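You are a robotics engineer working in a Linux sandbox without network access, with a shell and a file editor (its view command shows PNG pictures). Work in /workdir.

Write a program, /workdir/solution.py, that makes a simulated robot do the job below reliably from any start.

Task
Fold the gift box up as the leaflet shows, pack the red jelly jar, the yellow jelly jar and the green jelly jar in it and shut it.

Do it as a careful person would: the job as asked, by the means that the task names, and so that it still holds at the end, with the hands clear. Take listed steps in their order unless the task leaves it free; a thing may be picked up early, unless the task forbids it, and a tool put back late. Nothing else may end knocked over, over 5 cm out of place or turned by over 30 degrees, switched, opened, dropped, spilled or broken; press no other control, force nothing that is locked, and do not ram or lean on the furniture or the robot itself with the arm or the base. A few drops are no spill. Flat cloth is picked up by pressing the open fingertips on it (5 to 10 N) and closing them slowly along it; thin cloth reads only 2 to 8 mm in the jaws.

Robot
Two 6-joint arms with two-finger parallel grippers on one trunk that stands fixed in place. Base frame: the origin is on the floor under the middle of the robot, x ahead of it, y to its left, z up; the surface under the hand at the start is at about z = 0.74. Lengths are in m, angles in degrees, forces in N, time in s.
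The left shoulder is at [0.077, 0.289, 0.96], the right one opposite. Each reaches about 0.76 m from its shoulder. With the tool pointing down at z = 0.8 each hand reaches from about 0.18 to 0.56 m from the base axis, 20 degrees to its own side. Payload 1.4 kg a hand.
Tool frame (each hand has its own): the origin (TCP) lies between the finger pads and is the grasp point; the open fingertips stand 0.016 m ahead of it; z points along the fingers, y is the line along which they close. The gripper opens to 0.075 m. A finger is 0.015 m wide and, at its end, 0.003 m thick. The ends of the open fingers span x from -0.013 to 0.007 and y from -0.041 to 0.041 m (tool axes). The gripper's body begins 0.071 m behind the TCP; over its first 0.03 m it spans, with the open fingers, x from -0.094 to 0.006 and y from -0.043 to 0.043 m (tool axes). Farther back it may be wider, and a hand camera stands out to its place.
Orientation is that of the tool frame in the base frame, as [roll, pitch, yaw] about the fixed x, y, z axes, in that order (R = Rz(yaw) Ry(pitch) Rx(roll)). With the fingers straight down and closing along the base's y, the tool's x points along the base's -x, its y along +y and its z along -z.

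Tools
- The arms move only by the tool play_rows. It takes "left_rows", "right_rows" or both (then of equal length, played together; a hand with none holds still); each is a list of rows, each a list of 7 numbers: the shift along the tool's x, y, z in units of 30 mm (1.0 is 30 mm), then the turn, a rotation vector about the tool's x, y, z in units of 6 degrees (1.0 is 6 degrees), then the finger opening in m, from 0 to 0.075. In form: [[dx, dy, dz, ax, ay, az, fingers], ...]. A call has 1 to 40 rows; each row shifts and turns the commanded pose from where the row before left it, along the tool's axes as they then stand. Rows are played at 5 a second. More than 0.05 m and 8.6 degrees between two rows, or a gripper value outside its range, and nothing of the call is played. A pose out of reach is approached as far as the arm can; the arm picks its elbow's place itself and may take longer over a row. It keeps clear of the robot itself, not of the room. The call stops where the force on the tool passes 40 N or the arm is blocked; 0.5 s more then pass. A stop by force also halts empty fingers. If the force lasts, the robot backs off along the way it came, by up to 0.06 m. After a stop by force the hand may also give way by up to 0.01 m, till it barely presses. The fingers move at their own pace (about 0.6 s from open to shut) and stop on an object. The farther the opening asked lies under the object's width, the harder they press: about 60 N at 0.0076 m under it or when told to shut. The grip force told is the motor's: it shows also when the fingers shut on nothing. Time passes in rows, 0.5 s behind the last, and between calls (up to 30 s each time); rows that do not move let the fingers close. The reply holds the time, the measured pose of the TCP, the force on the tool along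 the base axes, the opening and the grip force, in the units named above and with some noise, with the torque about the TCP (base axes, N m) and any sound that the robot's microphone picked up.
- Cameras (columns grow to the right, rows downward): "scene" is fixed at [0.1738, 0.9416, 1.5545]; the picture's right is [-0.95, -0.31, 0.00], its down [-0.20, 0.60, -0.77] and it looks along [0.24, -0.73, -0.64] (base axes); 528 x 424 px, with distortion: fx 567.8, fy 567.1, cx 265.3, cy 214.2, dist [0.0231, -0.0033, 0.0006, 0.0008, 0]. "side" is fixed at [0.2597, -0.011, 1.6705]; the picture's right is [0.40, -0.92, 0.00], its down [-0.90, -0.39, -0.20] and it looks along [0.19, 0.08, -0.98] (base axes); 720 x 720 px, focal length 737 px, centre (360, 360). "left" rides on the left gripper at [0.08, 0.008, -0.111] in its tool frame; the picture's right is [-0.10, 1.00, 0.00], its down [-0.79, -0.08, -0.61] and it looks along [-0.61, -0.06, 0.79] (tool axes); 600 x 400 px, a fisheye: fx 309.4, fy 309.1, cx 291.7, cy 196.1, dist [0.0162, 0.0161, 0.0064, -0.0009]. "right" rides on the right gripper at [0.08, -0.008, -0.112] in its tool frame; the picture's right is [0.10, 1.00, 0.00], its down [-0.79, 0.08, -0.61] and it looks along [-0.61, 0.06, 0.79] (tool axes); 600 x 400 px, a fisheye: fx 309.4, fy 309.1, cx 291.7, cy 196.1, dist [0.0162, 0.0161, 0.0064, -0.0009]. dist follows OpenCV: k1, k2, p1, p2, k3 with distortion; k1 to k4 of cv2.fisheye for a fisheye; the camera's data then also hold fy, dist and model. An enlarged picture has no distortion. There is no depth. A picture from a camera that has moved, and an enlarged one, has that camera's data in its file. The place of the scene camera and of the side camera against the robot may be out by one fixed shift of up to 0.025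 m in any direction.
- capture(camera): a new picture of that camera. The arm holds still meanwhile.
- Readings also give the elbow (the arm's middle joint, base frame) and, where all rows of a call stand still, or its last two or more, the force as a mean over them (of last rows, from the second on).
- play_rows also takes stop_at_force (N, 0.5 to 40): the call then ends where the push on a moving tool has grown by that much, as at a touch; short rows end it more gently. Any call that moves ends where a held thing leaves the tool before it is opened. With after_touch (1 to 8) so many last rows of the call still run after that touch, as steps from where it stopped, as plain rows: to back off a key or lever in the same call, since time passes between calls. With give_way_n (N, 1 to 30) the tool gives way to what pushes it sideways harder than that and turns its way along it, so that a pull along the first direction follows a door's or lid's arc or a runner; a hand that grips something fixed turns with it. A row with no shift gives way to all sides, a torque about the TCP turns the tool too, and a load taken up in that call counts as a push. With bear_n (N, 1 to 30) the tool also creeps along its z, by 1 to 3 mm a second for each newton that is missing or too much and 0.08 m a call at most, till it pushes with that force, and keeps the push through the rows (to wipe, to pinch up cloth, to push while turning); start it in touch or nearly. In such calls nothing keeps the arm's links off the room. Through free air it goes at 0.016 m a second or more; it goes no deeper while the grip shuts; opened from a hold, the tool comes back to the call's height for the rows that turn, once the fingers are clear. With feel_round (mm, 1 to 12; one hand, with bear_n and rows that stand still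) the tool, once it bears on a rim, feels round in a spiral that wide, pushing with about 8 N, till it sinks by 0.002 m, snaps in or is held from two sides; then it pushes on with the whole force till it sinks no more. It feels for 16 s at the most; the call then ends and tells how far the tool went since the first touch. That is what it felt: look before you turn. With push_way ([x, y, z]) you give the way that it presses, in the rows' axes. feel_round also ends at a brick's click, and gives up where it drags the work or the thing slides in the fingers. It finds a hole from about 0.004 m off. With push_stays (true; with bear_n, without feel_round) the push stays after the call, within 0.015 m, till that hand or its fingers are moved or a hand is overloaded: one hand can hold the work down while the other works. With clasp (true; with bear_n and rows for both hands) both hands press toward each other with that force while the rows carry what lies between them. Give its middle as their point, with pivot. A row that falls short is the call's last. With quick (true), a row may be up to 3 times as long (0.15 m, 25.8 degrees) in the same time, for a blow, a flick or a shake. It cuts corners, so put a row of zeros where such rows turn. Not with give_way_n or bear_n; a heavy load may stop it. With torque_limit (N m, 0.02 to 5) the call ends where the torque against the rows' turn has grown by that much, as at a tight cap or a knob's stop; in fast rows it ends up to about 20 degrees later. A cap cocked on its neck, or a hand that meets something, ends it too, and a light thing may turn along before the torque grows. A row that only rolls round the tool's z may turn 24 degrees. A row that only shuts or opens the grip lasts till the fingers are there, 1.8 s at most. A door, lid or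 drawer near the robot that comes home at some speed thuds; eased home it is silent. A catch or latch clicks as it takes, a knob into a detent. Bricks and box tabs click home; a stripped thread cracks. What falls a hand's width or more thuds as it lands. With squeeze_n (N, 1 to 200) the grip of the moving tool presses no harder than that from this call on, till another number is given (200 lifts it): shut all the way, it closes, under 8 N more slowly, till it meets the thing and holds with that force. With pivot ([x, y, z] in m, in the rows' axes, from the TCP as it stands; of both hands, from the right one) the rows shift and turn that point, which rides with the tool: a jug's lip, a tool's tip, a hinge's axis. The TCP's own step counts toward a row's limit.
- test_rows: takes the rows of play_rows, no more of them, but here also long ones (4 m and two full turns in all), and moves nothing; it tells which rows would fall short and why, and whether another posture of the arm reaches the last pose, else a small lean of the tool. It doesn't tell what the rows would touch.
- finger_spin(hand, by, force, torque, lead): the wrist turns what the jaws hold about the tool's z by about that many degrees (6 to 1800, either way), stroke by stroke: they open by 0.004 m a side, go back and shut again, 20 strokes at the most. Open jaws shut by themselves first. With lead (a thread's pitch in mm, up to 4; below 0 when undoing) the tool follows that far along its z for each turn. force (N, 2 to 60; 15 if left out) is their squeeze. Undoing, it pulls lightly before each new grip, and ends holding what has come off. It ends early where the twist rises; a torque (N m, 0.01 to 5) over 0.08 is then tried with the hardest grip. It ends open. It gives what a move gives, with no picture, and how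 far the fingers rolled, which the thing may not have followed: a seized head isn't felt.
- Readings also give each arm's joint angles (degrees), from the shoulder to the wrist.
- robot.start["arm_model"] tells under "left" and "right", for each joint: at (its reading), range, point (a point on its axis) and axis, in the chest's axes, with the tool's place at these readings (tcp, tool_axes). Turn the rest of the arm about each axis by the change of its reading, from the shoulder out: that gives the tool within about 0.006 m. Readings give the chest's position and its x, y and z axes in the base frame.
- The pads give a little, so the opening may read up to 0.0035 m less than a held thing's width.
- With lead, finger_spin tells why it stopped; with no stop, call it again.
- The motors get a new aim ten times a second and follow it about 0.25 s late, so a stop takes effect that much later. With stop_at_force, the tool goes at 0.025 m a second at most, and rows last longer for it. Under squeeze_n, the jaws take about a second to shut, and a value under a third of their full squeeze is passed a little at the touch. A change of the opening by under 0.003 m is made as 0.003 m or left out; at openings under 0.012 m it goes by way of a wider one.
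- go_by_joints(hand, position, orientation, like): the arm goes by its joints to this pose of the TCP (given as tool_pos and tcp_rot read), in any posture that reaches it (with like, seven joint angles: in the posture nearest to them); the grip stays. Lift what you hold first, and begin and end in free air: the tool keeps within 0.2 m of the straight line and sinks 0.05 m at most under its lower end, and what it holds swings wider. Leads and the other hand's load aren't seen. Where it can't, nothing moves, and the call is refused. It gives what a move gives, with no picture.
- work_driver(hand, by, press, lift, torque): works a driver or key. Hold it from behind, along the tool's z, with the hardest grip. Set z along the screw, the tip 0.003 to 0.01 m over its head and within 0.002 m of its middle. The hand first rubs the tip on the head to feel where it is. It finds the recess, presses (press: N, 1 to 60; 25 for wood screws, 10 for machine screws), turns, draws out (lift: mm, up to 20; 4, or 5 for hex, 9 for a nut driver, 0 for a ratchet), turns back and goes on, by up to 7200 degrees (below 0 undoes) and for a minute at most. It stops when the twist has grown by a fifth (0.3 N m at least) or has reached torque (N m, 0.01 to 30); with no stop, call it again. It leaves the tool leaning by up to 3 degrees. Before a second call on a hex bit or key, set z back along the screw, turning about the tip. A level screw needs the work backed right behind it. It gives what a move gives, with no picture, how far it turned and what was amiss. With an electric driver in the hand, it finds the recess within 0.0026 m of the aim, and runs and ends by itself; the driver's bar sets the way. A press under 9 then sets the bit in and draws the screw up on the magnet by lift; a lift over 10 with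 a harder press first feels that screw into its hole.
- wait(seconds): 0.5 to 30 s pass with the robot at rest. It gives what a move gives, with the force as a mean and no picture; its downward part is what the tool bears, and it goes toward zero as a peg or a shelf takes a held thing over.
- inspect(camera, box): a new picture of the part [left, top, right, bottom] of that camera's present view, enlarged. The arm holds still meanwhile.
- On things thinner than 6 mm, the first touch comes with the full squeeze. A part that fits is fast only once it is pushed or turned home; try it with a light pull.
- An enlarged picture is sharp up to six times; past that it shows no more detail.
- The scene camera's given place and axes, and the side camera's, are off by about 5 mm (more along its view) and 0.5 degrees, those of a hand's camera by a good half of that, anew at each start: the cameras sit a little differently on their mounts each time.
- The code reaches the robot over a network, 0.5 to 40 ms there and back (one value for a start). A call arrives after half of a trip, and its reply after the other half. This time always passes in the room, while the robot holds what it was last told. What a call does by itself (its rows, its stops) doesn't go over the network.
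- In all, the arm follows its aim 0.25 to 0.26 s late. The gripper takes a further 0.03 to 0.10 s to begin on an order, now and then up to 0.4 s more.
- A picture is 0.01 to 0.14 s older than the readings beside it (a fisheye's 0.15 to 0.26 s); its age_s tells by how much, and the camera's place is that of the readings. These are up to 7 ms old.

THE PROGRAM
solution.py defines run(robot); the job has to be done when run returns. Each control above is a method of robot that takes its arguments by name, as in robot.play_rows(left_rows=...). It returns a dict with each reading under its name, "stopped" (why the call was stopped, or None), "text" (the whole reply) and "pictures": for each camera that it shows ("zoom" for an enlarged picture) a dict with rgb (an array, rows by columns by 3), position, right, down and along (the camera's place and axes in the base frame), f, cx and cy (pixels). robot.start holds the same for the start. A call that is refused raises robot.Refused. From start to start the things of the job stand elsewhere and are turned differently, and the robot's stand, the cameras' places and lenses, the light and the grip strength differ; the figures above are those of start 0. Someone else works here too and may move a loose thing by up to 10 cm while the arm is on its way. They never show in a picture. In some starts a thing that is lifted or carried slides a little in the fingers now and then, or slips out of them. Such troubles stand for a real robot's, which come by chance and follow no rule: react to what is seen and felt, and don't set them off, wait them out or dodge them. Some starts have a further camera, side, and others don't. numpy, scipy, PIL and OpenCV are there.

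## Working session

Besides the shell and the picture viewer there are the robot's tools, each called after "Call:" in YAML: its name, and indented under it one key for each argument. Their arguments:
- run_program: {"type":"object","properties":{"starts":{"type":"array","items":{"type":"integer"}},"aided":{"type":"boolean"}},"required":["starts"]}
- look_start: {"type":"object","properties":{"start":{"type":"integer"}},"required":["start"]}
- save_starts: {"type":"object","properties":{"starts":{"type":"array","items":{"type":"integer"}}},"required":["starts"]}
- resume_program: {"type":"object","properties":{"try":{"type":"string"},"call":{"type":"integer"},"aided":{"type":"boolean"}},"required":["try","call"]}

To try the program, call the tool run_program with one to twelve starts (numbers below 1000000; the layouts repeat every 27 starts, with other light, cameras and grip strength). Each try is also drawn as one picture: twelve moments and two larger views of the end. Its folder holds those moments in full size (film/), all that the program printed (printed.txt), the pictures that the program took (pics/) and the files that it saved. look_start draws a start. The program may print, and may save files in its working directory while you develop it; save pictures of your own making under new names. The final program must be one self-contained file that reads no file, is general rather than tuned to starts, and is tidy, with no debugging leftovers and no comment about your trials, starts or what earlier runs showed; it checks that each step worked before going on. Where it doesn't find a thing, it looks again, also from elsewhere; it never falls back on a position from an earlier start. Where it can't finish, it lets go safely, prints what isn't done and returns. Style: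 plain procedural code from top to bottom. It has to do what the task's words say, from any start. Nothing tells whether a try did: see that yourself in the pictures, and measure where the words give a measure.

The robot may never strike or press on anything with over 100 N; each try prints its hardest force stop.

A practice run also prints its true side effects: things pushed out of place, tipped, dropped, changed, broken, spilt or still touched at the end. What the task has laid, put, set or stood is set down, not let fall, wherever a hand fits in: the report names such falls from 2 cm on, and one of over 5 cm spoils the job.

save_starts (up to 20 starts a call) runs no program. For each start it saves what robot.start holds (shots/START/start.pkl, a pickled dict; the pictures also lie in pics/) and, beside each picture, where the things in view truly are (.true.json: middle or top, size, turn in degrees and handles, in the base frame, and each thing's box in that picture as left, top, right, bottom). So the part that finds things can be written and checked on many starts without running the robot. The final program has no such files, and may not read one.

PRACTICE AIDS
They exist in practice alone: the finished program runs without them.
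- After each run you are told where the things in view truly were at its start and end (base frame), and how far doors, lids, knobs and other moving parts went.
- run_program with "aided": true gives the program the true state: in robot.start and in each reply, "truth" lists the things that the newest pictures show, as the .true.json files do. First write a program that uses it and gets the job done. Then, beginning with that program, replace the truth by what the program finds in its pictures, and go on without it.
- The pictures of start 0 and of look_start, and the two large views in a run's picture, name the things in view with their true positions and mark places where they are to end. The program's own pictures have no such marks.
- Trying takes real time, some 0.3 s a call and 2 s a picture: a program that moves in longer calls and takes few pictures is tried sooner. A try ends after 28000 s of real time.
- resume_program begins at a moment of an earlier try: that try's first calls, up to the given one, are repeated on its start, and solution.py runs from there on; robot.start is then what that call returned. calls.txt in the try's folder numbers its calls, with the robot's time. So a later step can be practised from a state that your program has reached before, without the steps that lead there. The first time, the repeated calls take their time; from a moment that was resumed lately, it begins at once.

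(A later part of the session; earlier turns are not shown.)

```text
truly, at the start (base frame, m): gift box middle [0.41, -0.075, 0.741], turned -60.0 degrees; red jelly jar middle [0.407, -0.231, 0.763], turned -141.0 degrees; gift box inside top [0.414, -0.073, 0.742], turned -60.0 degrees; yellow jelly jar middle [0.61, -0.201, 0.761], turned 48.0 degrees; green jelly jar middle [0.526, -0.318, 0.761], turned -142.0 degrees; gift box left front ear middle [0.287, -0.018, 0.741], turned to -0.0 degrees (shut 90.0, open 0.0); gift box left wall top middle [0.335, 0.056, 0.741], turned to -0.0 degrees (shut 90.0, open 0.0); gift box left outer wall middle [0.35, 0.029, 0.741], turned to -0.0 degrees (shut 90.0, open 0.0); gift box left inner wall middle [0.32, 0.083, 0.741], turned to -0.0 degrees (shut 90.0, open 0.0); gift box right front ear middle [0.398, -0.21, 0.741], turned to -0.0 degrees (shut 90.0, open 0.0); gift box front wall middle [0.341, -0.115, 0.741], turned to -0.0 degrees (shut 90.0, open 0.0); gift box left back ear middle [0.423, 0.06, 0.741], turned to -0.0 degrees (shut 90.0, open 0.0); gift box back wall middle [0.48, -0.035, 0.741], turned to 0.0 degrees (shut 90.0, open 0.0); gift box right wall top middle [0.486, -0.206, 0.741], turned to -0.0 degrees (shut 90.0, open 0.0); gift box right outer wall middle [0.47, -0.179, 0.741], turned to 0.0 degrees (shut 90.0, open 0.0); gift box right inner wall middle [0.501, -0.233, 0.741], turned to -0.0 degrees (shut 90.0, open 0.0)
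truly, at the end (base frame, m): gift box middle [0.412, 0.043, 0.741], turned -89.0 degrees; red jelly jar middle [0.409, 0.089, 0.763], turned -82.0 degrees; gift box inside top [0.416, 0.043, 0.742], turned -89.0 degrees; yellow jelly jar middle [0.408, 0.044, 0.763], turned 130.0 degrees; green jelly jar middle [0.409, -0.003, 0.763], turned -49.0 degrees; gift box left wall top middle [0.41, 0.132, 0.799], turned to 88.1 degrees (shut 90.0, open 0.0); gift box left front ear middle [0.381, 0.132, 0.769], turned to 89.4 degrees (shut 90.0, open 0.0); cross bar middle [0.408, 0.639, 0.748], turned 0.0 degrees; gift box left outer wall middle [0.41, 0.134, 0.77], turned to 89.5 degrees (shut 90.0, open 0.0); gift box left inner wall middle [0.41, 0.129, 0.771], turned to 91.2 degrees (shut 90.0, open 0.0); gift box left lid wing middle [0.41, 0.123, 0.776], turned to 99.2 degrees (shut 90.0, open 0.0); gift box left back ear middle [0.439, 0.132, 0.768], turned to 89.5 degrees (shut 90.0, open 0.0); gift box lid middle [0.411, 0.043, 0.797], turned to 91.1 degrees (shut 90.0, open 0.0); gift box front wall middle [0.36, 0.043, 0.77], turned to 89.1 degrees (shut 90.0, open 0.0); gift box tuck flap middle [0.362, 0.043, 0.769], turned to 88.5 degrees (shut 90.0, open 0.0); gift box right wall top middle [0.413, -0.045, 0.799], turned to 88.6 degrees (shut 90.0, open 0.0)
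truly, parts that move: gift box left front ear turns from 90 (shut) to 0 (open) degrees: -0 at the start, -27.5 to 167.6 on the way, 89.4 at the end; gift box left wall top turns from 90 (shut) to 0 (open) degrees: -0 at the start, -0 to 99.9 on the way, 88.1 at the end; gift box left outer wall turns from 90 (shut) to 0 (open) degrees: -0 at the start, -0 to 90 on the way, 89.5 at the end; gift box left inner wall turns from 90 (shut) to 0 (open) degrees: -0 at the start, -0 to 107.4 on the way, 91.2 at the end; gift box right front ear turns from 90 (shut) to 0 (open) degrees: -0 at the start, -27.5 to 167.8 on the way, 89.4 at the end; gift box front wall turns from 90 (shut) to 0 (open) degrees: -0 at the start, -0 to 149 on the way, 89.1 at the end; gift box left back ear turns from 90 (shut) to 0 (open) degrees: -0 at the start, -19 to 172 on the way, 89.5 at the end; gift box back wall turns from 90 (shut) to 0 (open) degrees: 0 at the start, -0.1 to 149 on the way, 91.3 at the end
Trying again, as a move was cut short (stopped in row 5 (right hand): the force on the tool passed its limit at 40 N (the readings are from after the stop); the commanded pose is now the measured one).
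The box is folded, packed and shut.

start 824: the program ran to its end; ended at 1266 s after 671 calls; force stops 0; side effects: none; picture: runs/135_start824/film.png
truly, at the start (base frame, m): gift box middle [0.329, 0.138, 0.741], turned -169.0 degrees; red jelly jar middle [0.571, -0.176, 0.761], turned 64.0 degrees; gift box inside top [0.33, 0.134, 0.742], turned -169.0 degrees; yellow jelly jar middle [0.625, -0.112, 0.761], turned -84.0 degrees; green jelly jar middle [0.436, -0.138, 0.761], turned -17.0 degrees; gift box back wall middle [0.345, 0.059, 0.741], turned to -0.0 degrees (shut 90.0, open 0.0); gift box tuck flap middle [0.375, -0.092, 0.741], turned to 0.0 degrees (shut 90.0, open 0.0); gift box front wall middle [0.314, 0.216, 0.741], turned to -0.0 degrees (shut 90.0, open 0.0); gift box right outer wall middle [0.211, 0.114, 0.741], turned to 0.0 degrees (shut 90.0, open 0.0); gift box right back ear middle [0.236, 0.04, 0.741], turned to -0.0 degrees (shut 90.0, open 0.0); gift box right front ear middle [0.205, 0.193, 0.741], turned to -0.0 degrees (shut 90.0, open 0.0); gift box right wall top middle [0.181, 0.108, 0.741], turned to -0.0 degrees (shut 90.0, open 0.0); gift box left outer wall middle [0.447, 0.161, 0.741], turned to -0.0 degrees (shut 90.0, open 0.0); gift box right inner wall middle [0.151, 0.102, 0.741], turned to -0.0 degrees (shut 90.0, open 0.0); gift box lid middle [0.36, -0.018, 0.741], turned to -0.0 degrees (shut 90.0, open 0.0); gift box left back ear middle [0.453, 0.083, 0.741], turned to -0.0 degrees (shut 90.0, open 0.0)
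truly, at the end (base frame, m): gift box middle [0.399, 0.035, 0.741], turned -88.0 degrees; red jelly jar middle [0.396, 0.077, 0.763], turned 142.0 degrees; yellow jelly jar middle [0.397, 0.034, 0.763], turned -25.0 degrees; green jelly jar middle [0.399, -0.013, 0.763], turned 51.0 degrees; gift box left wall top middle [0.397, 0.124, 0.799], turned to 89.1 degrees (shut 90.0, open 0.0); gift box left front ear middle [0.368, 0.123, 0.769], turned to 89.4 degrees (shut 90.0, open 0.0); gift box left outer wall middle [0.397, 0.126, 0.77], turned to 89.5 degrees (shut 90.0, open 0.0); gift box left inner wall middle [0.397, 0.121, 0.771], turned to 90.2 degrees (shut 90.0, open 0.0); gift box left lid wing middle [0.397, 0.114, 0.776], turned to 99.0 degrees (shut 90.0, open 0.0); gift box left back ear middle [0.425, 0.125, 0.768], turned to 89.5 degrees (shut 90.0, open 0.0); gift box right wall top middle [0.402, -0.054, 0.799], turned to 90.1 degrees (shut 90.0, open 0.0); gift box right front ear middle [0.373, -0.054, 0.769], turned to 89.4 degrees (shut 90.0, open 0.0); gift box right outer wall middle [0.402, -0.056, 0.77], turned to 89.5 degrees (shut 90.0, open 0.0); gift box right inner wall middle [0.402, -0.051, 0.771], turned to 89.2 degrees (shut 90.0, open 0.0); gift box right lid wing middle [0.401, -0.044, 0.776], turned to 99.0 degrees (shut 90.0, open 0.0); cross bar middle [-0.057, 0.493, 0.748], turned 45.0 degrees
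truly, parts that move: gift box back wall turns from 90 (shut) to 0 (open) degrees: -0 at the start, -0.1 to 148.6 on the way, 91.3 at the end; gift box tuck flap turns from 90 (shut) to 0 (open) degrees: 0 at the start, 0 to 114.1 on the way, 88.5 at the end; gift box front wall turns from 90 (shut) to 0 (open) degrees: -0 at the start, -0 to 148.8 on the way, 89.1 at the end; gift box right outer wall turns from 90 (shut) to 0 (open) degrees: 0 at the start, -1.2 to 89.8 on the way, 89.5 at the end; gift box right back ear turns from 90 (shut) to 0 (open) degrees: -0 at the start, -17.8 to 159.8 on the way, 89.5 at the end; gift box right front ear turns from 90 (shut) to 0 (open) degrees: -0 at the start, -26.9 to 166.2 on the way, 89.4 at the end; gift box right wall top turns from 90 (shut) to 0 (open) degrees: -0 at the start, -0 to 101.2 on the way, 90.1 at the end; gift box left outer wall turns from 90 (shut) to 0 (open) degrees: -0 at the start, -0 to 90 on the way, 89.5 at the end
Trying again, as the right hand missed the red jar.
The box is folded, packed and shut.

start 825: the program ran to its end; ended at 1209 s after 637 calls; force stops 0; side effects: none; picture: runs/135_start825/film.png
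truly, at the start (base frame, m): gift box middle [0.368, 0.071, 0.741], turned -94.0 degrees; red jelly jar middle [0.465, -0.199, 0.761], turned 69.0 degrees; gift box inside top [0.372, 0.071, 0.742], turned -94.0 degrees; yellow jelly jar middle [0.559, -0.166, 0.761], turned 72.0 degrees; green jelly jar middle [0.439, -0.121, 0.761], turned -39.0 degrees; gift box front wall middle [0.288, 0.076, 0.741], turned to -0.0 degrees (shut 90.0, open 0.0); gift box right front ear middle [0.282, -0.034, 0.741], turned to -0.0 degrees (shut 90.0, open 0.0); gift box left front ear middle [0.296, 0.187, 0.741], turned to -0.0 degrees (shut 90.0, open 0.0); gift box back wall middle [0.447, 0.066, 0.741], turned to 0.0 degrees (shut 90.0, open 0.0); gift box right outer wall middle [0.36, -0.049, 0.741], turned to 0.0 degrees (shut 90.0, open 0.0); gift box left outer wall middle [0.375, 0.191, 0.741], turned to 0.0 degrees (shut 90.0, open 0.0); gift box right wall top middle [0.358, -0.08, 0.741], turned to -0.0 degrees (shut 90.0, open 0.0); gift box left wall top middle [0.377, 0.222, 0.741], turned to -0.0 degrees (shut 90.0, open 0.0); gift box right back ear middle [0.439, -0.044, 0.741], turned to -0.0 degrees (shut 90.0, open 0.0); gift box left back ear middle [0.453, 0.177, 0.741], turned to -0.0 degrees (shut 90.0, open 0.0); gift box right inner wall middle [0.356, -0.11, 0.741], turned to -0.0 degrees (shut 90.0, open 0.0)
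truly, at the end (base frame, m): gift box middle [0.397, 0.036, 0.741], turned -89.0 degrees; red jelly jar middle [0.394, 0.08, 0.763], turned 139.0 degrees; gift box inside top [0.401, 0.036, 0.742], turned -89.0 degrees; yellow jelly jar middle [0.393, 0.038, 0.763], turned 103.0 degrees; green jelly jar middle [0.394, -0.01, 0.763], turned -7.0 degrees; gift box left wall top middle [0.396, 0.125, 0.799], turned to 89.6 degrees (shut 90.0, open 0.0); gift box left front ear middle [0.367, 0.124, 0.769], turned to 89.4 degrees (shut 90.0, open 0.0); gift box left outer wall middle [0.396, 0.127, 0.77], turned to 89.5 degrees (shut 90.0, open 0.0); gift box left inner wall middle [0.396, 0.122, 0.771], turned to 89.7 degrees (shut 90.0, open 0.0); gift box left lid wing middle [0.396, 0.115, 0.776], turned to 99.0 degrees (shut 90.0, open 0.0); gift box left back ear middle [0.424, 0.125, 0.768], turned to 89.5 degrees (shut 90.0, open 0.0); cross bar middle [0.408, 0.689, 0.748], turned 0.0 degrees; gift box right wall top middle [0.398, -0.053, 0.799], turned to 91.1 degrees (shut 90.0, open 0.0); gift box right outer wall middle [0.398, -0.055, 0.77], turned to 89.5 degrees (shut 90.0, open 0.0); gift box right inner wall middle [0.398, -0.05, 0.771], turned to 88.2 degrees (shut 90.0, open 0.0); gift box right lid wing middle [0.397, -0.043, 0.776], turned to 99.0 degrees (shut 90.0, open 0.0)
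truly, parts that move: gift box front wall turns from 90 (shut) to 0 (open) degrees: -0 at the start, -0 to 147.2 on the way, 89.1 at the end; gift box right front ear turns from 90 (shut) to 0 (open) degrees: -0 at the start, -22.1 to 167.2 on the way, 89.4 at the end; gift box left front ear turns from 90 (shut) to 0 (open) degrees: -0 at the start, -22.1 to 167.2 on the way, 89.4 at the end; gift box back wall turns from 90 (shut) to 0 (open) degrees: 0 at the start, -0.1 to 149.8 on the way, 91.3 at the end; gift box right outer wall turns from 90 (shut) to 0 (open) degrees: 0 at the start, -1.5 to 90 on the way, 89.5 at the end; gift box left outer wall turns from 90 (shut) to 0 (open) degrees: 0 at the start, 0 to 90.3 on the way, 89.5 at the end; gift box right wall top turns from 90 (shut) to 0 (open) degrees: -0 at the start, -0 to 100.3 on the way, 91.1 at the end; gift box left wall top turns from 90 (shut) to 0 (open) degrees: -0 at the start, -0 to 100.3 on the way, 89.6 at the end
Trying again, as a move was cut short (stopped in row 4 (right hand): the held thing left the tool; the commanded pose is now the measured one).
Trying again, as the right hand missed the red jar.
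The box is folded, packed and shut.

start 828: the program ran to its end; ended at 1160 s after 605 calls; force stops 0; side effects: none; picture: runs/135_start828/film.png
truly, at the start (base frame, m): gift box middle [0.446, 0.103, 0.741], turned -112.0 degrees; red jelly jar middle [0.353, -0.189, 0.761], turned 41.0 degrees; gift box inside top [0.45, 0.102, 0.742], turned -112.0 degrees; yellow jelly jar middle [0.648, -0.108, 0.761], turned -123.0 degrees; green jelly jar middle [0.451, -0.12, 0.761], turned 62.0 degrees; gift box front wall middle [0.372, 0.133, 0.741], turned to -0.0 degrees (shut 90.0, open 0.0); gift box right front ear middle [0.332, 0.03, 0.741], turned to -0.0 degrees (shut 90.0, open 0.0); gift box right outer wall middle [0.401, -0.008, 0.741], turned to 0.0 degrees (shut 90.0, open 0.0); gift box left front ear middle [0.415, 0.235, 0.741], turned to -0.0 degrees (shut 90.0, open 0.0); gift box right wall top middle [0.389, -0.037, 0.741], turned to -0.0 degrees (shut 90.0, open 0.0); gift box right inner wall middle [0.378, -0.065, 0.741], turned to -0.0 degrees (shut 90.0, open 0.0); gift box left outer wall middle [0.491, 0.214, 0.741], turned to 0.0 degrees (shut 90.0, open 0.0); gift box back wall middle [0.52, 0.073, 0.741], turned to 0.0 degrees (shut 90.0, open 0.0); gift box right back ear middle [0.477, -0.029, 0.741], turned to -0.0 degrees (shut 90.0, open 0.0); gift box left wall top middle [0.503, 0.243, 0.741], turned to -0.0 degrees (shut 90.0, open 0.0); gift box left inner wall middle [0.514, 0.272, 0.741], turned to -0.0 degrees (shut 90.0, open 0.0)
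truly, at the end (base frame, m): gift box middle [0.402, 0.046, 0.741], turned -89.0 degrees; red jelly jar middle [0.394, 0.091, 0.763], turned 126.0 degrees; yellow jelly jar middle [0.396, 0.047, 0.763], turned -25.0 degrees; green jelly jar middle [0.396, -0.003, 0.763], turned 128.0 degrees; gift box left wall top middle [0.4, 0.135, 0.799], turned to 88.6 degrees (shut 90.0, open 0.0); gift box left front ear middle [0.371, 0.134, 0.769], turned to 89.5 degrees (shut 90.0, open 0.0); gift box left outer wall middle [0.4, 0.137, 0.77], turned to 89.5 degrees (shut 90.0, open 0.0); gift box left inner wall middle [0.4, 0.132, 0.771], turned to 90.7 degrees (shut 90.0, open 0.0); gift box left lid wing middle [0.4, 0.126, 0.776], turned to 97.0 degrees (shut 90.0, open 0.0); gift box left back ear middle [0.428, 0.135, 0.768], turned to 89.5 degrees (shut 90.0, open 0.0); cross bar middle [0.458, 0.689, 0.748], turned 0.0 degrees; gift box right wall top middle [0.403, -0.043, 0.799], turned to 89.4 degrees (shut 90.0, open 0.0); gift box lid middle [0.402, 0.046, 0.797], turned to 91.1 degrees (shut 90.0, open 0.0); gift box front wall middle [0.35, 0.045, 0.77], turned to 89.1 degrees (shut 90.0, open 0.0); gift box tuck flap middle [0.352, 0.045, 0.769], turned to 88.5 degrees (shut 90.0, open 0.0); gift box right front ear middle [0.374, -0.043, 0.769], turned to 89.4 degrees (shut 90.0, open 0.0)
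truly, parts that move: gift box front wall turns from 90 (shut) to 0 (open) degrees: -0 at the start, -0 to 149.8 on the way, 89.1 at the end; gift box right front ear turns from 90 (shut) to 0 (open) degrees: -0 at the start, -27.7 to 166.8 on the way, 89.4 at the end; gift box right outer wall turns from 90 (shut) to 0 (open) degrees: 0 at the start, -0.1 to 89.8 on the way, 89.5 at the end; gift box left front ear turns from 90 (shut) to 0 (open) degrees: -0 at the start, -27.7 to 167.3 on the way, 89.5 at the end; gift box right wall top turns from 90 (shut) to 0 (open) degrees: -0 at the start, -0 to 100.4 on the way, 89.4 at the end; gift box right inner wall turns from 90 (shut) to 0 (open) degrees: -0 at the start, -0.1 to 105.6 on the way, 89.8 at the end; gift box left outer wall turns from 90 (shut) to 0 (open) degrees: 0 at the start, -0.1 to 89.8 on the way, 89.5 at the end; gift box back wall turns from 90 (shut) to 0 (open) degrees: 0 at the start, -0.1 to 149.6 on the way, 91.3 at the end
Trying again, as the right hand missed the yellow jar.
The box is folded, packed and shut.
```

```bash
cd /workdir && cmp solution.py old/solution_run135.py && echo same && cat dev/ends.py && python3 dev/ends.py 135 && ls -la /tmp/ends.jpg && ls
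```

```text
same
import cv2,glob,numpy as np,sys
tiles=[]
for d in sorted(sum((glob.glob('runs/%s_start*'%r) for r in sys.argv[1:]),[])):
    fs=sorted(glob.glob(d+'/pics/*_right.png'))
    for f in (fs[-2],fs[-1]):
        im=cv2.imread(f); im=im[0:190,200:440].copy(); im=cv2.resize(im,(192,152),interpolation=cv2.INTER_AREA)
        im=np.clip(im*(160/np.percentile(im,80)),0,255).astype(np.uint8)
        cv2.putText(im,d.split('start')[1],(2,14),0,0.5,(255,0,0),2); tiles.append(im)
while len(tiles)%6: tiles.append(tiles[0]*0)
cv2.imwrite('/tmp/ends.jpg',np.vstack([np.hstack(tiles[i:i+6]) for i in range(0,len(tiles),6)]))
-rw-r--r-- 1 agent agent 191006 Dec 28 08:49 /tmp/ends.jpg
__pycache__
brief.sh
dev
final.sh
last.sh
m1.py
m2.py
mk.sh
old
pair.sh
pics
runs
shots
solution.py
src
src_bak1
src_bak2
src_bak3
src_bak4
src_bak5
src_bak6
src_bak7
src_bak8
src_bak9
start0
state
v.sh
```

View /tmp/ends.jpg

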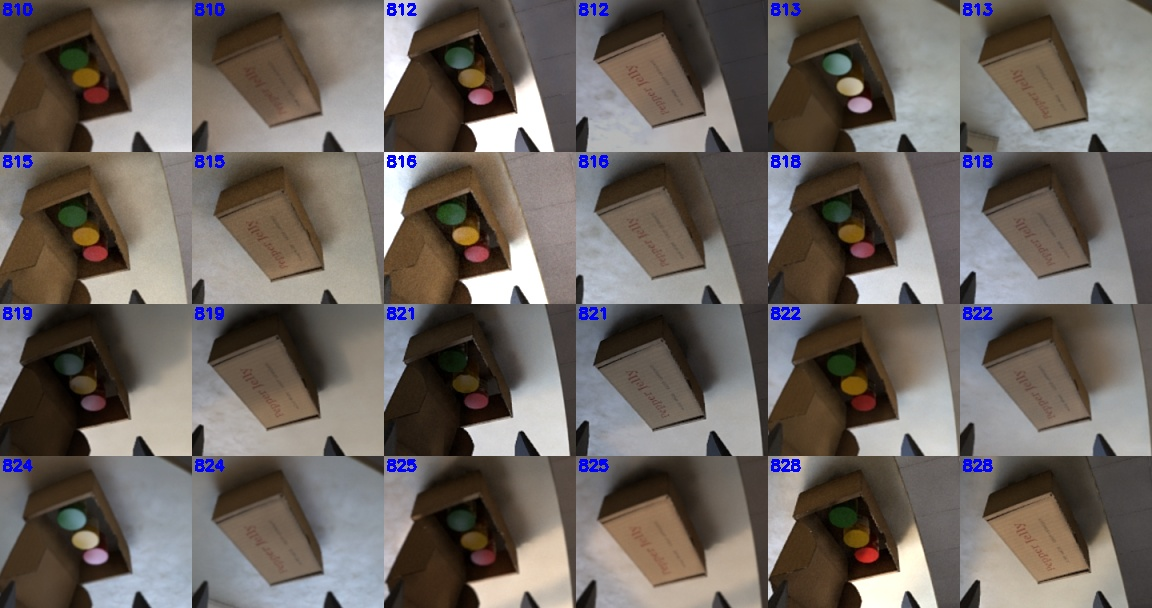

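```bash
cd /workdir && ls runs | grep '^135' ; ls runs/135_start812; for s in 810 822 824 825 828; do echo "== $s"; cat runs/135_start$s/printed.txt | cut -c1-220 | head -30; done
```

```text
135_start810
135_start812
135_start813
135_start815
135_start816
135_start818
135_start819
135_start821
135_start822
135_start824
135_start825
135_start828
calls.txt
film
film.png
pics
printed.txt
solution.py
== 810
Trying again, as a move was cut short (stopped in row 1 (left hand): the force on the tool passed its limit at 40 N (the readings are from after the stop); the commanded pose is now the measured one).
The box is folded, packed and shut.
== 822
Trying again, as a move was cut short (stopped in row 5 (right hand): the force on the tool passed its limit at 40 N (the readings are from after the stop); the commanded pose is now the measured one).
The box is folded, packed and shut.
== 824
Trying again, as the right hand missed the red jar.
The box is folded, packed and shut.
== 825
Trying again, as a move was cut short (stopped in row 4 (right hand): the held thing left the tool; the commanded pose is now the measured one).
Trying again, as the right hand missed the red jar.
The box is folded, packed and shut.
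== 828
Trying again, as the right hand missed the yellow jar.
The box is folded, packed and shut.
```

```bash
cd /workdir && for s in 810 822 825; do echo "== $s"; wc -l runs/135_start$s/calls.txt; grep -n -i -B3 -A2 -E "stop|left the tool" runs/135_start$s/calls.txt | grep -v stop_at_force | cut -c1-230 | head -30; done; cmp solution.py runs/135_start810/solution.py && echo identical; head -3 runs/135_start810/calls.txt | cut -c1-250
```

```text
== 810
578 runs/135_start810/calls.txt
== 822
603 runs/135_start822/calls.txt
== 825
637 runs/135_start825/calls.txt
identical
1 2.6 s play_rows
2 3.3 s go_by_joints
3 4.1 s go_by_joints
```

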